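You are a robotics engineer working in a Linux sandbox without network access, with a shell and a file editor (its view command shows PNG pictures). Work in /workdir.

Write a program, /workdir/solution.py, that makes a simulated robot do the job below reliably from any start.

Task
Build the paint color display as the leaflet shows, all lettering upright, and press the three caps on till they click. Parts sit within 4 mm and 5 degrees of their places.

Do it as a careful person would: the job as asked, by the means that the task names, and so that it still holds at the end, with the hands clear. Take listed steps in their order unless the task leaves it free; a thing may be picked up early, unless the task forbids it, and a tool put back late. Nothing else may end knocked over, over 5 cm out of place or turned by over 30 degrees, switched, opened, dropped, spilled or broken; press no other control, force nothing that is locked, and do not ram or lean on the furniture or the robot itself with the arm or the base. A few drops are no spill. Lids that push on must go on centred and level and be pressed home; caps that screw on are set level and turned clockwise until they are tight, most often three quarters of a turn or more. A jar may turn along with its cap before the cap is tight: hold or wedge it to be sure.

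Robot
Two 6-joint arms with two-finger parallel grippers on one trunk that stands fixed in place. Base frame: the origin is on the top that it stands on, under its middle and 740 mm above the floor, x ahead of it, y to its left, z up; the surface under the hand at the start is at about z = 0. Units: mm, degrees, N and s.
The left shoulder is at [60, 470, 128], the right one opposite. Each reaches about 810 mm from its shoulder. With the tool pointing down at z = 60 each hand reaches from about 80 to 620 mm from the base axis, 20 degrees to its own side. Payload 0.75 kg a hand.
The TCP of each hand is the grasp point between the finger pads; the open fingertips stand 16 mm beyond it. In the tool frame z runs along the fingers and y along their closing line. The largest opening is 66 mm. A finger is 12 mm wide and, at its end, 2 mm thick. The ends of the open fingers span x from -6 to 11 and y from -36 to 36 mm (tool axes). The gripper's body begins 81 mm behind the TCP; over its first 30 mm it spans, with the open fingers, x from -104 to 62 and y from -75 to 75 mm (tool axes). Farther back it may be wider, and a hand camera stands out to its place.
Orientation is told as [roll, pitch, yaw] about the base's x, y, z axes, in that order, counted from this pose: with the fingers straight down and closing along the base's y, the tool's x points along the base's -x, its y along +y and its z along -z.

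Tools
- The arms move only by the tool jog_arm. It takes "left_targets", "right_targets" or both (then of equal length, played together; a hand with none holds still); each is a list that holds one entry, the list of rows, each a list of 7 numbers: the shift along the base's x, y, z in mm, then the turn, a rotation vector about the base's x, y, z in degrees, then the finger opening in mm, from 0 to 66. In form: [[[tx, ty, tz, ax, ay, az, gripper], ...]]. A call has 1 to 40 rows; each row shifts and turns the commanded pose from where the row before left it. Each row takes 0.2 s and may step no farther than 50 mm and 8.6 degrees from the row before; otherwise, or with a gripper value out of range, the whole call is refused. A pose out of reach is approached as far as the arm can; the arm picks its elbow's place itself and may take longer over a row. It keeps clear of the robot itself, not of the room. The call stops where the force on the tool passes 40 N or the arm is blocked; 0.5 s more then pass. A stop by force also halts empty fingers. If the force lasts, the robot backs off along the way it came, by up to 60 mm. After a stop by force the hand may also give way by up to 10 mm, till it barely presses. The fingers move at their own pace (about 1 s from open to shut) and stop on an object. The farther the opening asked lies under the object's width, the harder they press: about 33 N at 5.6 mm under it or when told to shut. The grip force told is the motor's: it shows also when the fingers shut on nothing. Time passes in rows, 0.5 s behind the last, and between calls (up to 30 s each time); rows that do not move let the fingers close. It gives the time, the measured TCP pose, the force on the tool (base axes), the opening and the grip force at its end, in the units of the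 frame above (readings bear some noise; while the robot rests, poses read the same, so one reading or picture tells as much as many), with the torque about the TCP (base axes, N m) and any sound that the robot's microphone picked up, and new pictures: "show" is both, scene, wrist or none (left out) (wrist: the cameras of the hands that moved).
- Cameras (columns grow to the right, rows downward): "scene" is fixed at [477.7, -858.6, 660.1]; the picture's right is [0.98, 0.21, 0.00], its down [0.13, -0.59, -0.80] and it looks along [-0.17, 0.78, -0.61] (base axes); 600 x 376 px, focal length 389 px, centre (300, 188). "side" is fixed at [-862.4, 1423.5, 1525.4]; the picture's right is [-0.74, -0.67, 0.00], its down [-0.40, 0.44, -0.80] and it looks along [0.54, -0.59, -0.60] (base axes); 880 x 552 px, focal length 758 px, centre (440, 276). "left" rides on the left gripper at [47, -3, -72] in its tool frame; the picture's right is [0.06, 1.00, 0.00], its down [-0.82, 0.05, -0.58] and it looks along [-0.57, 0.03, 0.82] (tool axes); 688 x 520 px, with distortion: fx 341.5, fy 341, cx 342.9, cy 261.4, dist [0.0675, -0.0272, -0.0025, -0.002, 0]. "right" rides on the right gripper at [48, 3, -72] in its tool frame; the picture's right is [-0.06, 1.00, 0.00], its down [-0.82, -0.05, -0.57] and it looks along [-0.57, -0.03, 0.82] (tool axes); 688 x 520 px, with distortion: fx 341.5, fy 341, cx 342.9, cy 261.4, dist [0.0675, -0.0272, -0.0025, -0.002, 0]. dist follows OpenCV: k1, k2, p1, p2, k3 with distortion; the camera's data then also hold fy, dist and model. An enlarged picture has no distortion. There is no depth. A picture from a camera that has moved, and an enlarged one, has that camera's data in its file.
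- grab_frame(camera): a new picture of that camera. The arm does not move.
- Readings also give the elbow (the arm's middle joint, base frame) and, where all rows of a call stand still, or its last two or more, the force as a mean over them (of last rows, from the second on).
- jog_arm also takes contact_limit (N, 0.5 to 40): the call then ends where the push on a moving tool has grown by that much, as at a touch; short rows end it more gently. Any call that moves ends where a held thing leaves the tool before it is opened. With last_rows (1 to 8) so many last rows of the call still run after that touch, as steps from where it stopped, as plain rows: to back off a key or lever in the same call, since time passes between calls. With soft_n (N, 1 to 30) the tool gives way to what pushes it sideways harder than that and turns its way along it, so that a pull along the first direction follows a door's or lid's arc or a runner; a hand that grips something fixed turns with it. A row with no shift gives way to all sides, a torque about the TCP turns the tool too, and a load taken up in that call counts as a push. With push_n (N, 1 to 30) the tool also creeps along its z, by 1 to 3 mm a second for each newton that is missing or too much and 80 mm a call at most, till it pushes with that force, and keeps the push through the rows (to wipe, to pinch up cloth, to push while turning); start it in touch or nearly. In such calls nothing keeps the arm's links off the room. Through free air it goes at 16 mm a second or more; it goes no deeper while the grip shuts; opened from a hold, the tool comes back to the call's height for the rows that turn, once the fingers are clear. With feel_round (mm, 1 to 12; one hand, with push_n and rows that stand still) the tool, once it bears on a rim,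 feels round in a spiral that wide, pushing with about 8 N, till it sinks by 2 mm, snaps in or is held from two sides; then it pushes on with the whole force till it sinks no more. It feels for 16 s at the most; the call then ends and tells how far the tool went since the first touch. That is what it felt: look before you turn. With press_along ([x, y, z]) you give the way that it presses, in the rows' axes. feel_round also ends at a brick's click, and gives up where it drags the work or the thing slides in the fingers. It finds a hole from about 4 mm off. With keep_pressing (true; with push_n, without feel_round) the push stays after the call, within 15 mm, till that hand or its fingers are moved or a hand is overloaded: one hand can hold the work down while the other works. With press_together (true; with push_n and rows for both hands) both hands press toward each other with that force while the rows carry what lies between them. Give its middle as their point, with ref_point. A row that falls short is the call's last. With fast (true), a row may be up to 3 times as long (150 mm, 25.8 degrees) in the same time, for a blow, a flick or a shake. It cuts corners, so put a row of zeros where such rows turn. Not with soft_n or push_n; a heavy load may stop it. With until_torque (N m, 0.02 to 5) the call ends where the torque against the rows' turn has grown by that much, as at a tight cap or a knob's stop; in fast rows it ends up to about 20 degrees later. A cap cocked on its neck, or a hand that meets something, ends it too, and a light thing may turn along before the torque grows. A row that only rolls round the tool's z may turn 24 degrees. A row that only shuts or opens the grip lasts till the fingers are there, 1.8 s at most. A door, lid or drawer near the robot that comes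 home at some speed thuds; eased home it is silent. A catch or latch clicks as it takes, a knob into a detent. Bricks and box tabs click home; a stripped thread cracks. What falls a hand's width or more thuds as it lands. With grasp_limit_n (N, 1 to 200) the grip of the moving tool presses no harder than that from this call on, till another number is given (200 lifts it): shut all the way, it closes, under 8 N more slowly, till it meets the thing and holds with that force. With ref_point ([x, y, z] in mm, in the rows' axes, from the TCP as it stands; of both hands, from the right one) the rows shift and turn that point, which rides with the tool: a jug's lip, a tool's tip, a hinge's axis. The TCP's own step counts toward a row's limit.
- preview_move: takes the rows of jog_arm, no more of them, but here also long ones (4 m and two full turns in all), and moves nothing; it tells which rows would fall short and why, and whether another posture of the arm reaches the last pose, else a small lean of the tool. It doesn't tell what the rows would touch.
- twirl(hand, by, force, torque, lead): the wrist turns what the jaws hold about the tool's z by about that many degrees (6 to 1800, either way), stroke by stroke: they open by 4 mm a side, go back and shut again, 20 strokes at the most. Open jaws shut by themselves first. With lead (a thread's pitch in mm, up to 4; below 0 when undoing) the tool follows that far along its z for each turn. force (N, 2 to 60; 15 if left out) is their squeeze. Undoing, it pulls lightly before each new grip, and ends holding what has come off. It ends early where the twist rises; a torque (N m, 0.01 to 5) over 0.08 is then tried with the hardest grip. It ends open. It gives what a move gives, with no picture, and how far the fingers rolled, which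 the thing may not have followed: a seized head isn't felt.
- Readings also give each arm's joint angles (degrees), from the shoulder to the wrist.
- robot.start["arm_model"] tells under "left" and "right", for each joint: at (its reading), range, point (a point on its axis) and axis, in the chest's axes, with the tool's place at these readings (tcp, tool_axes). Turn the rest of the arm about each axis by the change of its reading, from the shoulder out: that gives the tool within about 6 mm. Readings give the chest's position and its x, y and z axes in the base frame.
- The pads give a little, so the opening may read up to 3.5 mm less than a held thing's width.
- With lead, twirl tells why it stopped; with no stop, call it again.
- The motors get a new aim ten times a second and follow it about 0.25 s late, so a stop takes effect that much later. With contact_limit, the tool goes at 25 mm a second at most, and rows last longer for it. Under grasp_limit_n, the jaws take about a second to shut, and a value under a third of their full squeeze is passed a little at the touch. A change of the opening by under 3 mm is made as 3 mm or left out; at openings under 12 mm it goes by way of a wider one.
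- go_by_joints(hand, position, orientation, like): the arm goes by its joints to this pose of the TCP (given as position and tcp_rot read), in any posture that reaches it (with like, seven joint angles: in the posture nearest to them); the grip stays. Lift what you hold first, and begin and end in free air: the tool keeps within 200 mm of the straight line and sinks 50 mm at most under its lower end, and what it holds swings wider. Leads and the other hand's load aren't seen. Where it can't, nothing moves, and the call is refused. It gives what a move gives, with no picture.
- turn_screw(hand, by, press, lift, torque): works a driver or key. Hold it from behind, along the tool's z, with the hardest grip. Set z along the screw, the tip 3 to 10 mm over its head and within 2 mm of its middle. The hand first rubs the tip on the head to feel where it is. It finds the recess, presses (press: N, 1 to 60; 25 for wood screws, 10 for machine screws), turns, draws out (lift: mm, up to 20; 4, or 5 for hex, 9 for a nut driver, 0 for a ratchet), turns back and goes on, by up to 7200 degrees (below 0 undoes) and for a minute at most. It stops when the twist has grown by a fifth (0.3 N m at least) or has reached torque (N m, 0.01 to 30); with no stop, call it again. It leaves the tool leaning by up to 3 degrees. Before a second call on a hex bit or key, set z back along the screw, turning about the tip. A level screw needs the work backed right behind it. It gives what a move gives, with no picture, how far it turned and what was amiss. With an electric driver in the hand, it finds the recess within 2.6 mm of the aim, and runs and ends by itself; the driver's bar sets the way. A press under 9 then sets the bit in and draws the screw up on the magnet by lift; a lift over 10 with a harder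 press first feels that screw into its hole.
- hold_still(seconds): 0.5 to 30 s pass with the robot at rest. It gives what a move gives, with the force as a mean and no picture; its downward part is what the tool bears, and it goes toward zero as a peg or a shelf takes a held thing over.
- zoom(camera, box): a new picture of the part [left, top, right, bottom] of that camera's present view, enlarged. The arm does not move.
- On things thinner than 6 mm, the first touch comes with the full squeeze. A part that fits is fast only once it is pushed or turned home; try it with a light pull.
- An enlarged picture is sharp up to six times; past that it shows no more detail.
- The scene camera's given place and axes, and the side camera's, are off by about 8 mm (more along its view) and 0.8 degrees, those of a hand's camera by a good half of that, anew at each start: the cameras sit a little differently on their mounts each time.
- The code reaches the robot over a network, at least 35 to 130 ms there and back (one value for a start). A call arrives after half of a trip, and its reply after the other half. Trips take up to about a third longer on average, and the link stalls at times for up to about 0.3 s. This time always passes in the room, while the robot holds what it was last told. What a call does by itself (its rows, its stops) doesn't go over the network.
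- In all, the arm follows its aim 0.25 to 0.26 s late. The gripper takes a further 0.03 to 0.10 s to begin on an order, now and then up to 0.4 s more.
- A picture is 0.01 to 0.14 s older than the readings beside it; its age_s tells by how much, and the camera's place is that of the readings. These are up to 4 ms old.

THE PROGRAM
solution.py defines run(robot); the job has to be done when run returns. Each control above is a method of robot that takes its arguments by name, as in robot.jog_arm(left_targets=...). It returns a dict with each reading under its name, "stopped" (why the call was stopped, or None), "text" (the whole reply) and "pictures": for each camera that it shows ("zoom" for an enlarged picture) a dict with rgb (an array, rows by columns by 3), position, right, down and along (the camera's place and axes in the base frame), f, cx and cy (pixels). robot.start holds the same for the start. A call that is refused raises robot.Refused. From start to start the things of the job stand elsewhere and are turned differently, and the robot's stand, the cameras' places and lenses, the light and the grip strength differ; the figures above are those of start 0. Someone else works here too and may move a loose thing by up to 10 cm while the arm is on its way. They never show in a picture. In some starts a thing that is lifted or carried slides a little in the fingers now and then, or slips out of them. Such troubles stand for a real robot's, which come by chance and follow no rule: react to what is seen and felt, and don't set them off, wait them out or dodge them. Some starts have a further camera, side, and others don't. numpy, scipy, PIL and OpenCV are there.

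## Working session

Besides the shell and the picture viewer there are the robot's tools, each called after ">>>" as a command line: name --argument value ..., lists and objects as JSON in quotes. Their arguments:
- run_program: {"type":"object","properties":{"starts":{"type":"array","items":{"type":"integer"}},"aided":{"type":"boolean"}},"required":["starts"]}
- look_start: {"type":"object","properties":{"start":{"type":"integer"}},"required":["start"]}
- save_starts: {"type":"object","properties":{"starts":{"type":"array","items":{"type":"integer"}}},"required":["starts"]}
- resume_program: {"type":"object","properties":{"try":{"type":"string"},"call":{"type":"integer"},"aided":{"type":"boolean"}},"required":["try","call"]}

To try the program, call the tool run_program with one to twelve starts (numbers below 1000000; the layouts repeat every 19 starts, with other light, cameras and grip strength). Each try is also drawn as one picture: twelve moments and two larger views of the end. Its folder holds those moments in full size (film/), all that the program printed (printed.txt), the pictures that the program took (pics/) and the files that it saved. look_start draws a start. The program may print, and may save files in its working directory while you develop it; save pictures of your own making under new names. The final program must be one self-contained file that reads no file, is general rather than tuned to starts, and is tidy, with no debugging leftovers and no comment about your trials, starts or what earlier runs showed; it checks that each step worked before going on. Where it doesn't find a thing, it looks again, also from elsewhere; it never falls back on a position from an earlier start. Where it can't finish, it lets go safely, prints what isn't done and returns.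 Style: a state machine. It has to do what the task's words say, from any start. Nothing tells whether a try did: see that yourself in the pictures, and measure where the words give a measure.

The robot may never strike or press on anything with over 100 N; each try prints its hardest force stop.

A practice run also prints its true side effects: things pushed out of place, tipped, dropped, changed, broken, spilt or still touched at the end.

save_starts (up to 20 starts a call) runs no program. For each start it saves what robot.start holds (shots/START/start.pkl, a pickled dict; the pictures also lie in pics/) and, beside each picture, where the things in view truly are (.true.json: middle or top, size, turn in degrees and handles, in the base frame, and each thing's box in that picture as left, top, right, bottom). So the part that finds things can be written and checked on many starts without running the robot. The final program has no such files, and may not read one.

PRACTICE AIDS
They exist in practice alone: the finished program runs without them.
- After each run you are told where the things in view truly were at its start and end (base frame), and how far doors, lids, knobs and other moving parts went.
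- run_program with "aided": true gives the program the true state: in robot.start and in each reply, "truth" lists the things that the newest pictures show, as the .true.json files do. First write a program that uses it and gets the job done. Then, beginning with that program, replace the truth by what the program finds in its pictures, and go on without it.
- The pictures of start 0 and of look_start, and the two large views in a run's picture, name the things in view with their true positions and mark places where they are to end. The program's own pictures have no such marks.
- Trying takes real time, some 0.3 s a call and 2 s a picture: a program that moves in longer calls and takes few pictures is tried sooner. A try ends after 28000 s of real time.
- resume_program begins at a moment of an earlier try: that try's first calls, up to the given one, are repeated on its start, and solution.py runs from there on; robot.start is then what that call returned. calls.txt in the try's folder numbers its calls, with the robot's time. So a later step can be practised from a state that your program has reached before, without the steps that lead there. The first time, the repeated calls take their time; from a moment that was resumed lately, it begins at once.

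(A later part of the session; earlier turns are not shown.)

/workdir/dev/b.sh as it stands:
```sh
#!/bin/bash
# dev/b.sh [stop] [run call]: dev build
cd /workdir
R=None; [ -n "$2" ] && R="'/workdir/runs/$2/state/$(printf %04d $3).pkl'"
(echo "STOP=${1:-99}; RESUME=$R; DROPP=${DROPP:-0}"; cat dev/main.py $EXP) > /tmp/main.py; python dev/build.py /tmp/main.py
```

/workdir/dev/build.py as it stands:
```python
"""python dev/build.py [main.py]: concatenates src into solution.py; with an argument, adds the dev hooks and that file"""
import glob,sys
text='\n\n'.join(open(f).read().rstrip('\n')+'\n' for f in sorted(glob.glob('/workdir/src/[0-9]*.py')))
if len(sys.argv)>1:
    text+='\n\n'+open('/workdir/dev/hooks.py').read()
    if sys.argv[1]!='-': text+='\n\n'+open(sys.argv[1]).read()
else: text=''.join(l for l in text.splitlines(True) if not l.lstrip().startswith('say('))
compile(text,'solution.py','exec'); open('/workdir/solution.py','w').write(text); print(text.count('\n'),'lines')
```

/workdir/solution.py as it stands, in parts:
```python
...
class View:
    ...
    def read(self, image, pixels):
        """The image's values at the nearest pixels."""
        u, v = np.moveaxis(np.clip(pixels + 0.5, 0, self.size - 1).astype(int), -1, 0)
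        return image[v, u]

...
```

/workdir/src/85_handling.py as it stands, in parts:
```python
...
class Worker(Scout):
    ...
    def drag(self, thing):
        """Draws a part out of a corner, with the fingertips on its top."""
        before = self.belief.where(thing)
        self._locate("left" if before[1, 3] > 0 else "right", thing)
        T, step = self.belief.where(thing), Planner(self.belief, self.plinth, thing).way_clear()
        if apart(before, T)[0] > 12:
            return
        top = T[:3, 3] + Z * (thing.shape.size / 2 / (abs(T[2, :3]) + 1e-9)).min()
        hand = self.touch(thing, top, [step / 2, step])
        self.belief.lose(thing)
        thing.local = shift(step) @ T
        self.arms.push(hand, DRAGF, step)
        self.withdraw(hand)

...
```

```bash
cd /workdir; cat src/87_fitting.py src/90_job.py
```

```text
# ---------------------------------------------------------------------------- fitting a part into its seat

class Fitting:
    """The steps that take a held part into its seat and make sure that it is home."""

    def __init__(self, worker, thing, seat):
        self.worker, self.belief, self.arms, self.eyes = worker, worker.belief, worker.arms, worker.eyes
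        self.thing, self.seat, self.plinth, self.hand = thing, seat, worker.plinth, thing.parent
        planner = Planner(self.belief, self.plinth, thing)
        _, self.spin, self.release = planner.placing(seat, self.hand, planner.picks()[0].grip)
        self.arms.heard, self.left = "", False

    @property
    def clicked(self):
        return self.seat.kind == "cap" and "snap" in self.arms.heard

    @property
    def home(self):
        far, turned = np.linalg.norm(self.offset().reshape(2, 3), axis=1)
        return self.clicked if self.seat.kind == "cap" else far < 3 and turned < 4 * DEG

    @property
    def _tips(self):
        """The part's tips in the tool's frame."""
        return apply(self.thing.local, self.seat.tips)

    @property
    def _mouths(self):
        """Where the tips meet their guides."""
        return apply(shift(Z * self.seat.entry) @ self.seat.pose(self.belief, self.plinth) @ self.spin, self.seat.tips)

    @property
    def _gaps(self):
        return apply(self.belief.tool(self.hand), self._tips) - self._mouths

    @property
    def _depth(self):
        return -self._gaps[:, 2].mean()

    def _tool_at(self, height):
        """The tool's pose with the part upright at a height above its seat."""
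        return shift(Z * height) @ self.seat.pose(self.belief, self.plinth) @ self.spin @ inv(self.thing.local)

    def _raised(self, above):
        """The tool's pose from which a swing brings the tips down to the mouths from that far above."""
        q = self.belief.joints_for(self.hand, self._tool_at(self.seat.entry))
        if q is None:
            raise Setback(f"the place for the {self.seat.name} is out of reach")
        return self.belief.tool(self.hand, self.arms.swung(self.hand, self._tips, self._mouths[0, 2] + above, q))

    def _swing(self, above):
        self.arms.swing(self.hand, self._tips, self._mouths[0, 2] + above)

    def _doubt(self):
        """The covariance of the tips against their guides, along the table's axes."""
        R, total = self.belief.where(self.thing)[:3, :3], np.zeros((3, 3))
        guides = [post.thing for post in self.seat.posts] or [self.plinth]
        for tip, guide in zip(self.seat.tips, (guides[0], guides[-1])):
            J = R @ adjoint(shift(-tip))[:3]
            total += J @ self.belief.doubt(self.thing, guide) @ J.T / len(self.seat.tips)
        return total

    def _sight(self, camera):
        """Measures the held part and the display in enlarged views; says whether both were seen."""
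        T, seen = self.belief.where(self.thing), False
        cuts = [np.vstack([apply(T, self.thing.shape.skin[0]), self._mouths])]
        if self.seat.kind == "post" and camera in HANDS:
            cuts.append(np.vstack([apply(T, self.seat.tips), self._mouths]))
        for points in cuts:
            scan = self.eyes.close(camera, points, 28)
            if scan:
                seen |= all([self.worker.track_display(scan), self.eyes.review(scan, self.thing)])
        return seen

    def _measure(self, shunned):
        """Looks from several sides till the part is well known against its guides."""
        watcher, used = OTHER[self.hand], []
        seen = int(self._sight(self.worker.fixed_cameras[0]))
        for attempt in range(4):
            sizes, ways = np.linalg.eigh(self._doubt() * np.outer([1, 1, 0.5], [1, 1, 0.5]))
            if attempt >= 2 and seen >= 2 and sizes[-1] < 0.7 ** 2:
                break
            points = np.vstack([apply(self.belief.where(self.thing), [*self.seat.tips, (0, 0, 0)]), self._mouths])
            if self.worker.watch(watcher, points, np.outer(ways[:, -1], ways[:, -1]), used, [shunned]):
                if self._sight(watcher):
                    seen += 1
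                else:
                    self.eyes.study(watcher)
        if not seen:
            raise Setback(f"the {self.seat.name} is not seen over its place")

    def hover(self):
        """Brings the part over its seat and measures it there."""
        thing, seat, gripped = self.thing, self.seat, self.thing.local
        poses = [shift(self.belief.where(self.plinth)[:3, 1] * seat.aside) @ self._raised(seat.fence + 15),
                 self._tool_at(self.release)]
        self.worker.make_room(self.hand, poses)
        self.worker.go(self.hand, poses[0])
        self.belief.loosen(thing, in_own_axes(spread([1.0, 0.05, 1.0], [0.1, 2.0, 0.1]), thing.local))
        self._measure(self.worker.reach_boxes(self.hand, poses))
        far, turned = untwist(gripped @ inv(thing.local)).reshape(2, 3)
        say('in hand', far, turned / DEG)
        if np.linalg.norm(far) > 5 or np.linalg.norm(turned) > 6 * DEG:
            raise Setback(f"the {seat.name} has slid in the fingers")
        if apart(self.belief.tool(self.hand), self._raised(seat.fence + 15))[0] > 25:
            raise Setback(f"the place for the {seat.name} has moved")

    def enter(self):
        """Lines the part up and swings its tips into their guides."""
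        arms, hand, seat = self.arms, self.hand, self.seat
        if apart(self.belief.tool(hand), self._raised(seat.fence + 12))[0] > 8:
            arms.slide(hand, self._raised(seat.fence + 13), 4)
        miss = arms.align(hand, self._tool_at(seat.entry + seat.fence / 3), self._tips, 0.7, 11 + seat.fence * 2 / 3)
        if miss < 1.8:
            if seat.fence:
                self._swing(10)
            self._sight(OTHER[hand])
            miss = arms.align(hand, self._tool_at(seat.entry), self._tips, 0.45, 10)
        say('aligned', round(miss, 2), 'h', round(-self._depth, 1), 'sd', np.sqrt(np.diag(self._doubt())))
        if miss > 1.5:
            raise Setback(f"the {seat.name} does not come into line")
        for depth in (7, 13):
            self._swing(-depth)
            self._sight(OTHER[hand])
            say('seen: depth', round(self._depth, 1), self._gaps.ravel())
            if np.linalg.norm(self._gaps[:, :2], axis=1).max() > (4.5 if seat.kind == "cap" else 2.8):
                break
            if self._depth > 4:
                return
        raise Setback(f"the {seat.name} did not enter")

    def lower(self):
        """Takes the part down its guides and lets go."""
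        belief, arms, hand, seat = self.belief, self.arms, self.hand, self.seat
        arms.slide(hand, shift(Z * ((self.release or -4) - seat.entry + self._depth)) @ belief.tool(hand), 3, free=False)
        say('down: height', round(seat.entry - self._depth, 1), 'release', self.release)
        if seat.kind == "cap":
            self._snap(hand)
        elif not self.release and self._depth < seat.entry - 2.5:
            arms.push(hand, 8)
        if self._depth < 5:
            raise Setback(f"the {seat.name} does not go down")
        self.worker.release(hand, seat.play)
        self.leave()
        self.worker.withdraw(hand)

    def leave(self):
        """Takes it that the part has left the fingers for its seat."""
        T = inv(self.belief.where(self.plinth)) @ self.seat.pose(self.belief, self.plinth) @ self.spin
        self.belief.put(self.thing, self.plinth, T, spread([0.5, 0.5, 0.5], [0.7, 0.7, 1.0]))
        self.worker.unsettle(1.0, 0.3)
        self.left = True

    def _snap(self, hand):
        """Presses down, harder each time, till a cap is heard to click."""
        for force in (10, 16, 22, 28):
            if not self.clicked:
                self.arms.push(hand, force)

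    def _place(self):
        """The seat's pose in the plinth's frame, turned the way that the part is."""
        T = inv(self.belief.where(self.plinth)) @ self.seat.pose(self.belief, self.plinth)
        return min((T @ spin for spin in self.seat.turns()), key=lambda place: apart(place, self.thing.local)[1])

    def offset(self):
        """The shift and turn of the part from its seat."""
        return untwist(inv(self._place()) @ self.thing.local)

    def behold(self):
        """Looks for the part in its guides, at any height; says whether it is there.

        For a cap that has clicked it is enough that the rail under it is seen in its place.
        """
        belief, thing, used, coloured = self.belief, self.thing, [], 0
        rail = next(seat.thing for seat in self.worker.seats if seat.kind == "rail")
        for attempt, hand in enumerate([OTHER[self.hand]] * 3 + [self.hand]):
            if attempt and not self.worker.watch_thing(hand, thing, used):
                continue
            scan = self.eyes.close(hand, apply(belief.where(thing), thing.shape.skin[0]), 35)
            if scan and (self.worker.track_display(scan) or attempt):
                places = [shift(Z * height) @ self._place() for height in np.arange(0, self.seat.entry + 5, 5)]
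                if self.clicked and self.eyes.track(scan, rail) or self.eyes.find_among(scan, thing, places):
                    return True
                filled, shown = scan.fill(thing, belief.where(self.plinth) @ places[0])
                coloured += filled > 0.85 and shown > 0.5
        return coloured >= 2

    def press(self):
        """Presses the part home with the shut fingertips, on its higher end."""
        belief, arms, offset, size = self.belief, self.arms, self.offset(), self.thing.shape.size
        along = -np.sign(offset[4]) * min(size[0] / 2 - 22, 60) * (abs(offset[4]) > DEG and self.seat.kind != "cap")
        self.hand = self.worker.touch(self.thing, apply(belief.where(self.thing), [along, 0, size[2] / 2]), [-8 * Z])
        if self.seat.kind == "cap":
            self._snap(self.hand)
        else:
            arms.slide(self.hand, shift(Z * -10) @ belief.tool(self.hand), 2, free=False)
        self.worker.unsettle(1.0, 0.3)
        self.worker.withdraw(self.hand)
# ---------------------------------------------------------------------------- the state machine

class Job:
    """Each state is a method that does one step and returns the next state."""

    PATIENCE = 20    # how many tries and setbacks one part may cost

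    def __init__(self, robot):
        self.robot, self.worker = robot, Worker(robot)
        self.belief, self.plinth, self.seats = self.worker.belief, self.worker.plinth, self.worker.seats
        self.plan, self.fitting = None, None
        self.strays, self.failed, self.effort = [], [], collections.Counter()
        self.state = self.survey

    def run(self):
        while self.state:
            try:
                self.state = self.state()
            except (Setback, self.robot.Refused) as trouble:
                print(trouble)
                self.state = {self.let_go: self.finish, self.finish: self.report}.get(self.state, self.recover)

    @property
    def seat(self):
        """The first seat that is still empty."""
        return next((seat for seat in self.seats if seat.thing is None), None)

    def _loose(self):
        seated = [seat.thing for seat in self.seats]
        return [thing for thing in self.worker.parts if thing.known and thing not in seated]

    def _held(self):
        return self.worker.held("left") or self.worker.held("right")

    def _planner(self, thing, **options):
        return Planner(self.belief, self.plinth, thing, failed=self.failed, **options)

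    def _later(self, thing):
        """A planner for the time when the display has grown to where a part is due."""
        due = max(k for k, seat in enumerate(self.seats) if seat.name == thing.name)
        T = self.belief.where(self.plinth)
        return self._planner(thing, more=[SHAPES[seat.kind].boxes.at(T @ seat.place) for seat in self.seats[:due]])

    def _aside(self, thing):
        return self._later(thing).aside(self._planner(thing).picks())

    @staticmethod
    def _ease(planner):
        return min([hold.cost for hold in planner.picks()], default=50.0)

    def _hindrance(self, thing):
        """A loose part that rests on the given one, or else keeps the fingers from it."""
        boxes = thing.shape.boxes.at(self.belief.where(thing))
        near = {other: other.shape.boxes.at(self.belief.where(other)) for other in self._loose()
                if other is not thing and other.kind != "post"}
        for other, its in near.items():
            if its.centre[0, 2] > boxes.centre[0, 2] + 3 and its.gap(boxes.at(shift(Z * 12))) < -2:
                return other
        if self.plan.cost > 12:
            ease = self._ease(self._planner(thing))
            freeing = (other for other, its in near.items() if its.gap(boxes, 60) < 60
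                       and self._ease(self._planner(thing, without=[other])) < ease - 3)
            hemming = (other for other, its in near.items() if self.plan.cost == np.inf and its.gap(boxes) < 25)
            return next(itertools.chain(freeing, hemming), None)
        return None

    # -- the states

    def survey(self):
        self.worker.survey()
        for _ in range(2):
            if self.worker.eyes.missing():
                self.worker.survey(again=True)
        self.belief.surveyed = True
        return self.look_ahead if self.plinth.known else self.let_go

    def look_ahead(self):
        """Notes the parts that the growing display would hem in."""
        plinth = self.plinth.shape.boxes.at(self.belief.where(self.plinth))
        for thing in self._loose():
            if thing.kind != "post" and thing.shape.boxes.at(self.belief.where(thing)).gap(plinth, 100) < 100:
                if self._ease(self._later(thing)) > max(self._ease(self._planner(thing)) + 1.5, 3.0):
                    self.strays.append(thing)
        return self.choose

    def choose(self):
        """Decides what to do next, from what the hands hold and which seat is next."""
        self.worker.note_losses()
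        seat, held, self.fitting = self.seat, self._held(), None
        if seat is None:
            return self.finish
        if self.effort["tries"] > self.PATIENCE:
            return self.let_go
        due = [thing for thing in self._loose() if thing.name == seat.name]
        if held:
            self.plan = self._planner(held).plan(seat) if held in due and held not in self.strays else None
            self.plan = self.plan if self.plan and self.plan.cost < np.inf else self._aside(held)
        elif not due or self.effort["searches"] < 1 and self.worker.eyes.missing():
            return self.search
        elif self.strays:
            self.plan = self._aside(self.strays[0])
            if self.plan.cost == np.inf or not self.plan.thing.known:
                self.strays.pop(0)
                return self.choose
        else:
            self.plan = min((self._planner(thing).plan(seat) for thing in due), key=lambda plan: plan.cost)
        hindrance = None if held else self._hindrance(self.plan.thing)
        if hindrance and self.effort[hindrance] < 2:
            self.effort[hindrance] += 1
            self.strays.insert(0, hindrance)
            return self.choose
        if self.plan.cost < np.inf:
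            return {"seat": self.hover, "air": self.hand_over, "table": self.set_down}[self.plan.way] if held else self.pick
        if not held and self._planner(self.plan.thing).picks():
            self.effort["tries"] += 2
            self.strays.insert(0, self.plan.thing)
            return self.choose
        if self.plan.thing.parent is None:
            return self.drag
        raise Setback(f"no way to move the {self.plan.thing.name}")

    def search(self):
        self.effort.update(searches=1, tries=2)
        for thing in self.worker.eyes.missing():
            if thing.tumbled:
                self.worker.search_round(thing)
        if self.worker.eyes.missing():
            self.worker.survey(again=True)
        return self.choose

    def drag(self):
        self.effort["tries"] += 1
        self.worker.drag(self.plan.thing)
        return self.choose

    def pick(self):
        self.effort["tries"] += 1
        self.worker.take(self.plan.thing, self.plan.first)
        return self.choose

    def hand_over(self):
        self.effort["tries"] += 1
        giver = self.plan.first
        self.worker.make_room(giver.hand, [self.plan.place @ giver.grip.tool])
        self.worker.go(giver.hand, self.plan.place @ giver.grip.tool)
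        self.worker.take(self.plan.thing, self.plan.second)
        return self.choose

    def set_down(self):
        self.worker.set_down(self.plan.thing, self.plan.place)
        if self.plan.thing in self.strays:
            self.strays = [thing for thing in self.strays if thing is not self.plan.thing]
            self.effort["tries"] -= 1
        return self.choose

    def hover(self):
        self.fitting = Fitting(self.worker, self.plan.thing, self.seat)
        self.fitting.hover()
        return self.enter

    def enter(self):
        self.fitting.enter()
        return self.lower

    def lower(self):
        self.fitting.lower()
        return self.check

    def check(self):
        """The part has to be seen in its seat, and a cap has to have clicked."""
        seat, fitting = self.seat, self.fitting
        if not fitting.behold():
            self.worker.find_display()
            if not fitting.behold():
                if fitting.clicked:
                    print("the display has come apart")
                    return self.let_go
                self.belief.lose(fitting.thing)
                raise Setback(f"the {seat.name} is not in its place")
        say('CHECK', fitting.offset() / [1, 1, 1, DEG, DEG, DEG])
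        if not fitting.home:
            self.effort.update(tries=1, presses=1)
            print(f"the {seat.name} is not home yet")
            return self.press if seat.kind != "post" and self.effort["presses"] % 3 else self.choose
        seat.thing, self.failed, self.effort = fitting.thing, [], collections.Counter()
        return self.choose

    def press(self):
        self.fitting.press()
        return self.check

    def recover(self):
        """After a setback: notes what was lost, gets the hands free, and shuns the hold that failed."""
        self.effort["tries"] += 1
        if self.effort["tries"] > self.PATIENCE + 2:
            return self.let_go
        if self.plan and self.plan.first:
            self.failed.append(self.plan.second if self.plan.way == "air" and self._held() else self.plan.first)
        self.worker.note_losses()
        self.worker.back_off()
        fitting = self.fitting
        if fitting:
            self.worker.find_display()
            near = np.linalg.norm((self.belief.where(fitting.thing) - fitting.seat.pose(self.belief, self.plinth))[:2, 3])
            if not (fitting.thing.known or fitting.left) and near < 10:
                fitting.leave()    # it may have fallen into its guides
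                return self.check
        return self.choose if self.belief.surveyed else self.survey

    def let_go(self):
        """Puts down what is still held."""
        held = self._held()
        plan = held and self._aside(held)
        if plan and plan.cost < np.inf:
            self.worker.set_down(held, plan.place)
        return self.finish

    def finish(self):
        self.worker.park()
        return self.report

    def report(self):
        missing = [seat.name for seat in self.seats if seat.thing is None]
        print("not done: " + ", ".join(missing) if missing else "the display is built")


def run(robot):
    Job(robot).run()
```

```bash
cd /workdir; cat /tmp/mv.py; sed -n 76,96p runs/040_start91/calls.txt | cut -c1-260; python /tmp/mv.py 040_start91 80 90
```

```text
exec(open('/workdir/dev/lib.py').read())
import pickle,sys
f=open(f'/workdir/runs/{sys.argv[1]}/moves.pkl','rb'); a,b=int(sys.argv[2]),int(sys.argv[3])
while True:
    try: e=pickle.load(f)
    except EOFError: break
    if a<=e['call']<=b:
        h=e['hand']; T0,T1=forward(h,e['q0']),forward(h,e['q1']); A=forward(h,e['aims'][-1])
        print(e['call'],h,e['why'],len(e['aims']),e['opt'],'grip',round(e['grip'],1),'w',e['width'],'from',T0[:3,3],'to',T1[:3,3],'aim',A[:3,3],'F',e['force'],'q',e['q1']/DEG)
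76 122.6 s jog_arm
77 122.6 s grab_frame
78 123.7 s zoom
79 126.2 s jog_arm
80 129.3 s jog_arm
81 130.5 s jog_arm
82 132.7 s jog_arm
83 133.9 s jog_arm
84 135.1 s jog_arm
85 139.9 s jog_arm
86 142.5 s jog_arm
87 143.8 s go_by_joints
88 146.0 s jog_arm
89 147.2 s jog_arm
90 149.0 s jog_arm
91 149.1 s grab_frame
92 151.6 s zoom
93 154.3 s grab_frame
94 154.4 s grab_frame
95 158.0 s jog_arm
96 159.2 s jog_arm
80 left follow<sweep 12 {} grip 0.0 w 0.0 from [423.46 205.71 106.92] to [378.98 136.92  52.03] aim [381.46 132.87  56.49] F [-2.9, 3.0, -0.4] q [-45.38  26.66  86.48  -2.14  67.55 -43.23]
81 left _nudge<relax 3 {} grip 0.0 w 0.0 from [378.98 136.92  52.03] to [379.31 136.22  53.43] aim [382.32 133.77  65.37] F [-2.8, 2.0, -0.5] q [-45.41  26.65  86.21  -2.14  67.77 -43.25]
82 left follow<slide 8 {} grip 0.0 w 0.0 from [379.31 136.22  53.43] to [377.71 137.82  34.81] aim [377.93 136.3   35.93] F [0.4, -0.4, 2.0] q [-45.44  28.02  87.79  -2.11  65.29 -43.23]
83 left _nudge<align 3 {} grip 0.0 w 0.0 from [377.71 137.82  34.81] to [379.88 135.81  34.63] aim [383.99 131.76  48.13] F [-0.5, 0.4, -1.1] q [-45.37  28.05  87.78  -2.28  64.45 -43.  ]
84 left _nudge<swing 3 {} grip 0.0 w 0.0 from [379.88 135.81  34.63] to [379.08 137.1   26.43] aim [380.96 134.92  28.62] F [-1.5, 0.5, 4.7] q [-45.36  29.05  87.8   -2.18  64.36 -43.  ]
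85 left push<drag 21 {'push_n': 8, 'press_along': [0, 0, -1]} grip 0.0 w 0.0 from [379.08 137.1   26.43] to [405.5  132.39  26.4 ] aim [410.96 134.92  28.62] F [-6.2, 2.3, 9.1] q [-43.39  32.59  81.59  -2.5   66.49 -40.7 ]
86 left follow<slide 10 {} grip 0.0 w 0.0 from [405.5  132.39  26.4 ] to [411.07 135.83  68.5 ] aim [409.91 130.35  97.98] F [-0.7, 0.4, -2.2] q [-42.79  29.9   77.64  -2.01  73.15 -40.81]
88 left follow<sweep 8 {} grip 0.0 w 0.0 from [410.12 136.59  67.53] to [358.93 139.8  130.52] aim [357.74 139.98 149.28] F [4.4, -4.3, -0.1] q [-47.23  18.9   83.12  -1.4   78.37 -45.22]
89 left _nudge<relax 3 {} grip 0.0 w 0.0 from [358.93 139.8  130.52] to [359.12 139.42 130.65] aim [360.59 138.23 143.17] F [0.5, -1.5, -0.3] q [-47.24  18.88  83.13  -1.41  78.24 -45.23]
90 left set_grip<go_with 2 {} grip 66.0 w 65.5 from [359.12 139.42 130.65] to [359.18 139.32 130.93] aim [360.59 138.23 143.17] F [-0.9, 2.0, -1.4] q [-47.25  18.86  83.09  -1.39  78.25 -45.24]
```

```bash
cd /workdir; python /tmp/mv.py 040_start53 82 92; python /tmp/mv.py 040_start92 82 92; cat dev/main.py; cat dev/off.py
```

```text
82 left follow<sweep 22 {} grip 0.0 w 0.0 from [425.17 202.62 107.53] to [374.7  137.91  51.72] aim [376.57 135.52  57.72] F [-3.3, 2.6, 0.4] q [ -45.69   26.04   87.6    -2.11   67.07 -148.53]
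83 left _nudge<relax 3 {} grip 0.0 w 0.0 from [374.7  137.91  51.72] to [374.88 137.73  51.8 ] aim [378.03 134.73  64.86] F [0.2, -0.3, -0.2] q [ -45.69   26.03   87.58   -2.11   67.01 -148.53]
84 left follow<slide 8 {} grip 0.0 w 0.0 from [374.88 137.73  51.8 ] to [376.36 137.26  38.62] aim [378.06 138.35  40.68] F [0.6, -0.9, 1.5] q [ -45.61   27.09   88.56   -2.13   64.59 -148.44]
85 left _nudge<swing 3 {} grip 0.0 w 0.0 from [376.36 137.26  38.62] to [375.08 138.64  26.69] aim [376.99 136.85  29.26] F [-4.2, 4.6, 4.4] q [ -45.61   28.63   88.48   -2.12   64.53 -148.44]
86 left push<drag 41 {'push_n': 8, 'press_along': [0, 0, -1]} grip 0.0 w 0.0 from [375.08 138.64  26.69] to [478.05 103.62  26.32] aim [483.24 108.38  29.26] F [-9.0, 4.3, 9.2] q [ -40.46   48.86   51.67   -2.16   80.65 -143.39]
88 left follow<slide 8 {} grip 0.0 w 0.0 from [478.05 103.62  26.32] to [482.59 108.9   46.09] aim [482.1  103.03  81.04] F [-0.8, 0.4, -1.7] q [ -39.88   48.3    48.9    -1.77   84.31 -143.39]
90 left follow<sweep 10 {} grip 0.0 w 0.0 from [482.16 109.32  46.01] to [430.   101.63 133.7 ] aim [429.21 102.38 158.41] F [4.5, -4.4, 0.4] q [ -52.43   28.02   70.77   20.98   73.78 -153.13]
91 left _nudge<relax 3 {} grip 0.0 w 0.0 from [430.   101.63 133.7 ] to [429.38 100.76 133.31] aim [431.23 100.3  149.73] F [-1.3, 2.7, -1.8] q [ -52.45   27.97   70.87   20.74   73.57 -153.11]
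92 left set_grip<go_with 2 {} grip 66.0 w 66.0 from [429.38 100.76 133.31] to [429.59 100.85 133.59] aim [431.23 100.3  149.73] F [0.2, -1.7, -0.8] q [ -52.45   27.94   70.89   20.79   73.53 -153.11]
82 right follow<sweep 13 {} grip 0.0 w 0.0 from [267.09 -50.12 104.21] to [192.59 -31.34  50.62] aim [193.06 -27.41  69.29] F [2.2, 5.0, -0.3] q [72.47 26.47 87.09  1.76 67.48 73.34]
83 right _nudge<relax 3 {} grip 0.0 w 0.0 from [192.59 -31.34  50.62] to [192.39 -31.16  50.73] aim [193.83 -26.87  63.83] F [0.0, 0.7, 0.0] q [72.49 26.44 87.12  1.78 67.42 73.34]
84 right follow<slide 8 {} grip 0.0 w 0.0 from [192.39 -31.16  50.73] to [191.51 -30.08  35.21] aim [192.57 -29.25  36.98] F [-0.1, 0.6, 1.5] q [72.69 27.9  87.91  1.68 65.28 73.43]
85 right _nudge<align 3 {} grip 0.0 w 0.0 from [191.51 -30.08  35.21] to [193.52 -28.1   35.11] aim [195.49 -22.87  48.45] F [0.4, 0.4, -0.8] q [72.64 27.91 87.9   1.41 64.58 73.41]
86 right _nudge<swing 3 {} grip 0.0 w 0.0 from [193.52 -28.1   35.11] to [192.9  -29.36  27.3 ] aim [193.73 -26.77  28.9 ] F [0.3, -2.6, 0.8] q [72.64 28.92 87.84  1.46 64.59 73.39]
87 right push<drag 26 {'push_n': 8, 'press_along': [0, 0, -1]} grip 0.0 w 0.0 from [192.9  -29.36  27.3 ] to [204.09 -71.03  25.83] aim [206.68 -75.06  28.9 ] F [0.8, 6.4, 10.4] q [69.39 22.75 98.67  1.86 59.35 69.81]
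88 right follow<slide 8 {} grip 0.0 w 0.0 from [204.09 -71.03  25.83] to [205.89 -75.3   50.93] aim [205.36 -65.44  69.51] F [0.1, -0.2, -2.0] q [69.15 20.06 97.53  1.32 63.49 69.82]
90 right follow<sweep 6 {} grip 0.0 w 0.0 from [205.1  -75.52  50.32] to [156.82 -83.96 132.33] aim [157.15 -80.31 149.42] F [-0.1, 0.5, -2.7] q [75.53 10.27 95.34  0.81 75.21 76.75]
91 right _nudge<relax 3 {} grip 0.0 w 0.0 from [156.82 -83.96 132.33] to [156.69 -83.52 132.53] aim [157.26 -81.55 142.65] F [0.6, 2.4, -0.4] q [75.57 10.27 95.3   0.8  75.15 76.73]
92 right set_grip<go_with 2 {} grip 66.0 w 65.6 from [156.69 -83.52 132.53] to [157.52 -83.34 132.72] aim [157.26 -81.55 142.65] F [0.4, 1.3, -0.8] q [75.45 10.25 95.28  0.82 75.06 76.61]
def gd(h):
    if h is None: return ''
    g=h.grip; T=g.tool@PAD; z=T[:3,2]
    return f"{h.hand[0].upper()}{'E' if abs(g.tool[2,1])>.7 else ''}x{T[0,3]:.0f}p{np.degrees(np.arccos(min(1,abs(z[1] if abs(g.tool[2,1])>.7 else z[2])))):.0f}{'' if np.allclose(h.skew,np.eye(4)) else 'skew'}{'tight' if h.spare<SPARE else ''}"
def truth_line(job):
    b=job.belief; pl=[t for t in DEV['truth'] if t['name']=='display plinth']
    if not pl: return
    P=inv(pose(rot(Z*pl[0]['yaw']*DEG),pl[0]['centre'])); out=[]
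    for t in DEV['truth']:
        p=apply(P,t['centre'])
        if t is not pl[0] and abs(p[0])<135 and abs(p[1])<50: out.append(f"{t['name'].split()[0]}{np.round(p).astype(int).tolist()}y{(t['yaw']-pl[0]['yaw']+90)%180-90:.0f}t{t.get('tilt',0)}".replace(' ',''))
    say('TRUTH plinth',pl[0]['centre'],pl[0]['yaw'],*out)
def _state(name):
    f=getattr(Job,name)
    @functools.wraps(f)
    def g(self):
        flush_overlay(); n=sum(s.thing is not None for s in self.seats); p=self.plan
        if name=='choose' and n!=DEV.get('n_done'): truth_line(self); DEV['n_done']=n
        if n>=STOP and name=='choose': return None
        if name=='look_ahead': say('FOUND',[t.name for t in self.belief.things if not t.known],{t.name:round(v) for t,v in self.worker.eyes.fronts.items()},[t.name for t in self.worker.eyes.unread])
        if name not in('choose','enter','lower'): say('STATE',name,n,self.seat and self.seat.name,*[t.name+'?' for t in self.strays],*([p.thing.name,f'{p.cost:.1f}',gd(p.first),p.way,gd(p.second)] if name in('pick','hover','hand_over','set_down') else []),f'cpu {time.process_time():.0f}')
        if name not in('survey','choose','lower'): save_job(self)
        return f(self)
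    setattr(Job,name,g)
for _n in [n for n,f in vars(Job).items() if callable(f) and n not in('run','__init__') and not n.startswith('_')]: _state(_n)
def run(robot):
    robot=Wrap(robot)
    try:
        if RESUME:
            job=load_job(RESUME,robot); DEV['calls']=int(RESUME[-8:-4])
            for a,b in zip(job.seats,leaflet_steps()): a.__dict__.update({k:v for k,v in b.__dict__.items() if k not in('thing','posts')})
        else: job=Job(robot)
        experiment(job) if 'experiment' in globals() else job.run()
    except Exception:
        import traceback; print(traceback.format_exc())
    flush_overlay(); say('END',f"{time.time()-DEV['t0']:.0f}s wall"); print(' '*2500)
_sweep0=Arms.sweep
def _sweep(self,hand,corners,pace):
    held=[t for t in self.belief.things if t.parent==hand]
    rng=DEV.setdefault('rng',np.random.default_rng(int(os.getcwd().split('start')[1].split('_')[0])+DEV['calls']))
    if held and DROPP and not getattr(held[0],'dropped',0) and rng.uniform()<DROPP:
        held[0].dropped=1; here=self.belief.joints[hand]; k=int(rng.integers(len(corners))); a=([here]+list(corners))[k]
        _sweep0(self,hand,list(corners[:k])+[a+rng.uniform(.1,1)*(corners[k]-a)],pace)
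        say('DROP',held[0].name,np.round(self.belief.where(held[0])[:3,3])); self.set_grip(hand,50.); self.robot.hold_still(seconds=1); self.set_grip(hand,0.)
        self.aim[hand],self.anchored[hand]=self.belief.joints[hand],False; raise Setback('test drop')
    _sweep0(self,hand,corners,pace)
Arms.sweep=_sweep
_disc0=Eyes.discover
def _disc(self,scan,thing):
    r=_disc0(self,scan,thing)
    if r and thing.tumbled:
        T=self.belief.where(thing); t=min(DEV['truth'],key=lambda t:np.linalg.norm(t['centre']-T[:3,3]),default=None)
        say('REFOUND',thing.name,np.round(T[:3,3]),f"t{np.degrees(np.arccos(np.clip(T[2,2],-1,1))):.0f}",'nearest',t and (t['name'],t['centre'],t.get('tilt')))
    return r
Eyes.discover=_disc
"""offline access to a saved job state: job=state('025_start31',159)"""
exec(open('/workdir/dev/lib.py').read())
import os
def say(*a): print(*a)
_h=open('/workdir/dev/hooks.py').read(); exec(_h[_h.index('CLASSES='):])
_m=open('/workdir/dev/main.py').read(); exec(_m[:_m.index('def truth_line')])
class Fake:
    start={}
    class Refused(Exception): pass
def state(run,n=None):
    Frame.tumbled=False
    fs=sorted(glob.glob(f'/workdir/runs/{run}/state/*.pkl')); fs=[f for f in fs if n is None or int(f[-8:-4])<=n]
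    print('state',fs[-1][-8:]); job=load_job(fs[-1],Fake)
    for a,b in zip(job.seats,leaflet_steps()): a.__dict__.update({k:v for k,v in b.__dict__.items() if k not in('thing','posts')})
    return job
def nearest(b,hand,q=None,opening=None):
    q=b.joints[hand] if q is None else q; opening=b.opening[hand] if opening is None else opening
    up,fo,to=b.true_links(hand,q)[:3]; parts=dict(upper=UPPER_BOX.at(up),fore=FORE_BOX.at(fo),palm=PALM.at(to),fingers=finger_boxes(opening).at(to))
    for t in b.things:
        if t.parent==hand: parts['load']=t.shape.boxes.at(to@t.local)
    obs={t.name+str(k):t.shape.boxes.at(b.where(t)) for k,t in enumerate(b.things) if t.known and t.parent!=hand}; obs.update(mast=MAST,feet=ARM_FEET,room=TABLE,wall=wall(b),other=b.arm_boxes(OTHER[hand]).grown(4))
    r=[(round(p.gap(o),1),pn,on) for pn,p in parts.items() for on,o in obs.items()]+[(round(p.gap(parts['upper']),1),pn,'upper') for pn,p in parts.items() if pn in('palm','fingers','load')]
    return [(float(a),x,y) for a,x,y in sorted(r)[:3]]
```

```bash
cd /workdir; sed -i 's/self.arms.push(hand, DRAGF, step)/self.arms.push(hand, 8, step)/' src/85_handling.py; rm -rf /tmp/src_ctx10; cp -r src /tmp/src_ctx10; dev/b.sh; grep -c DRAGF solution.py; python -c "import ast;ast.parse(open('solution.py').read())"; df -h /workdir | tail -1; du -sh runs
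```

```text
2744 lines
0
/dev/vda        252G  8.5G   73G  11% /
6.8G	runs
```

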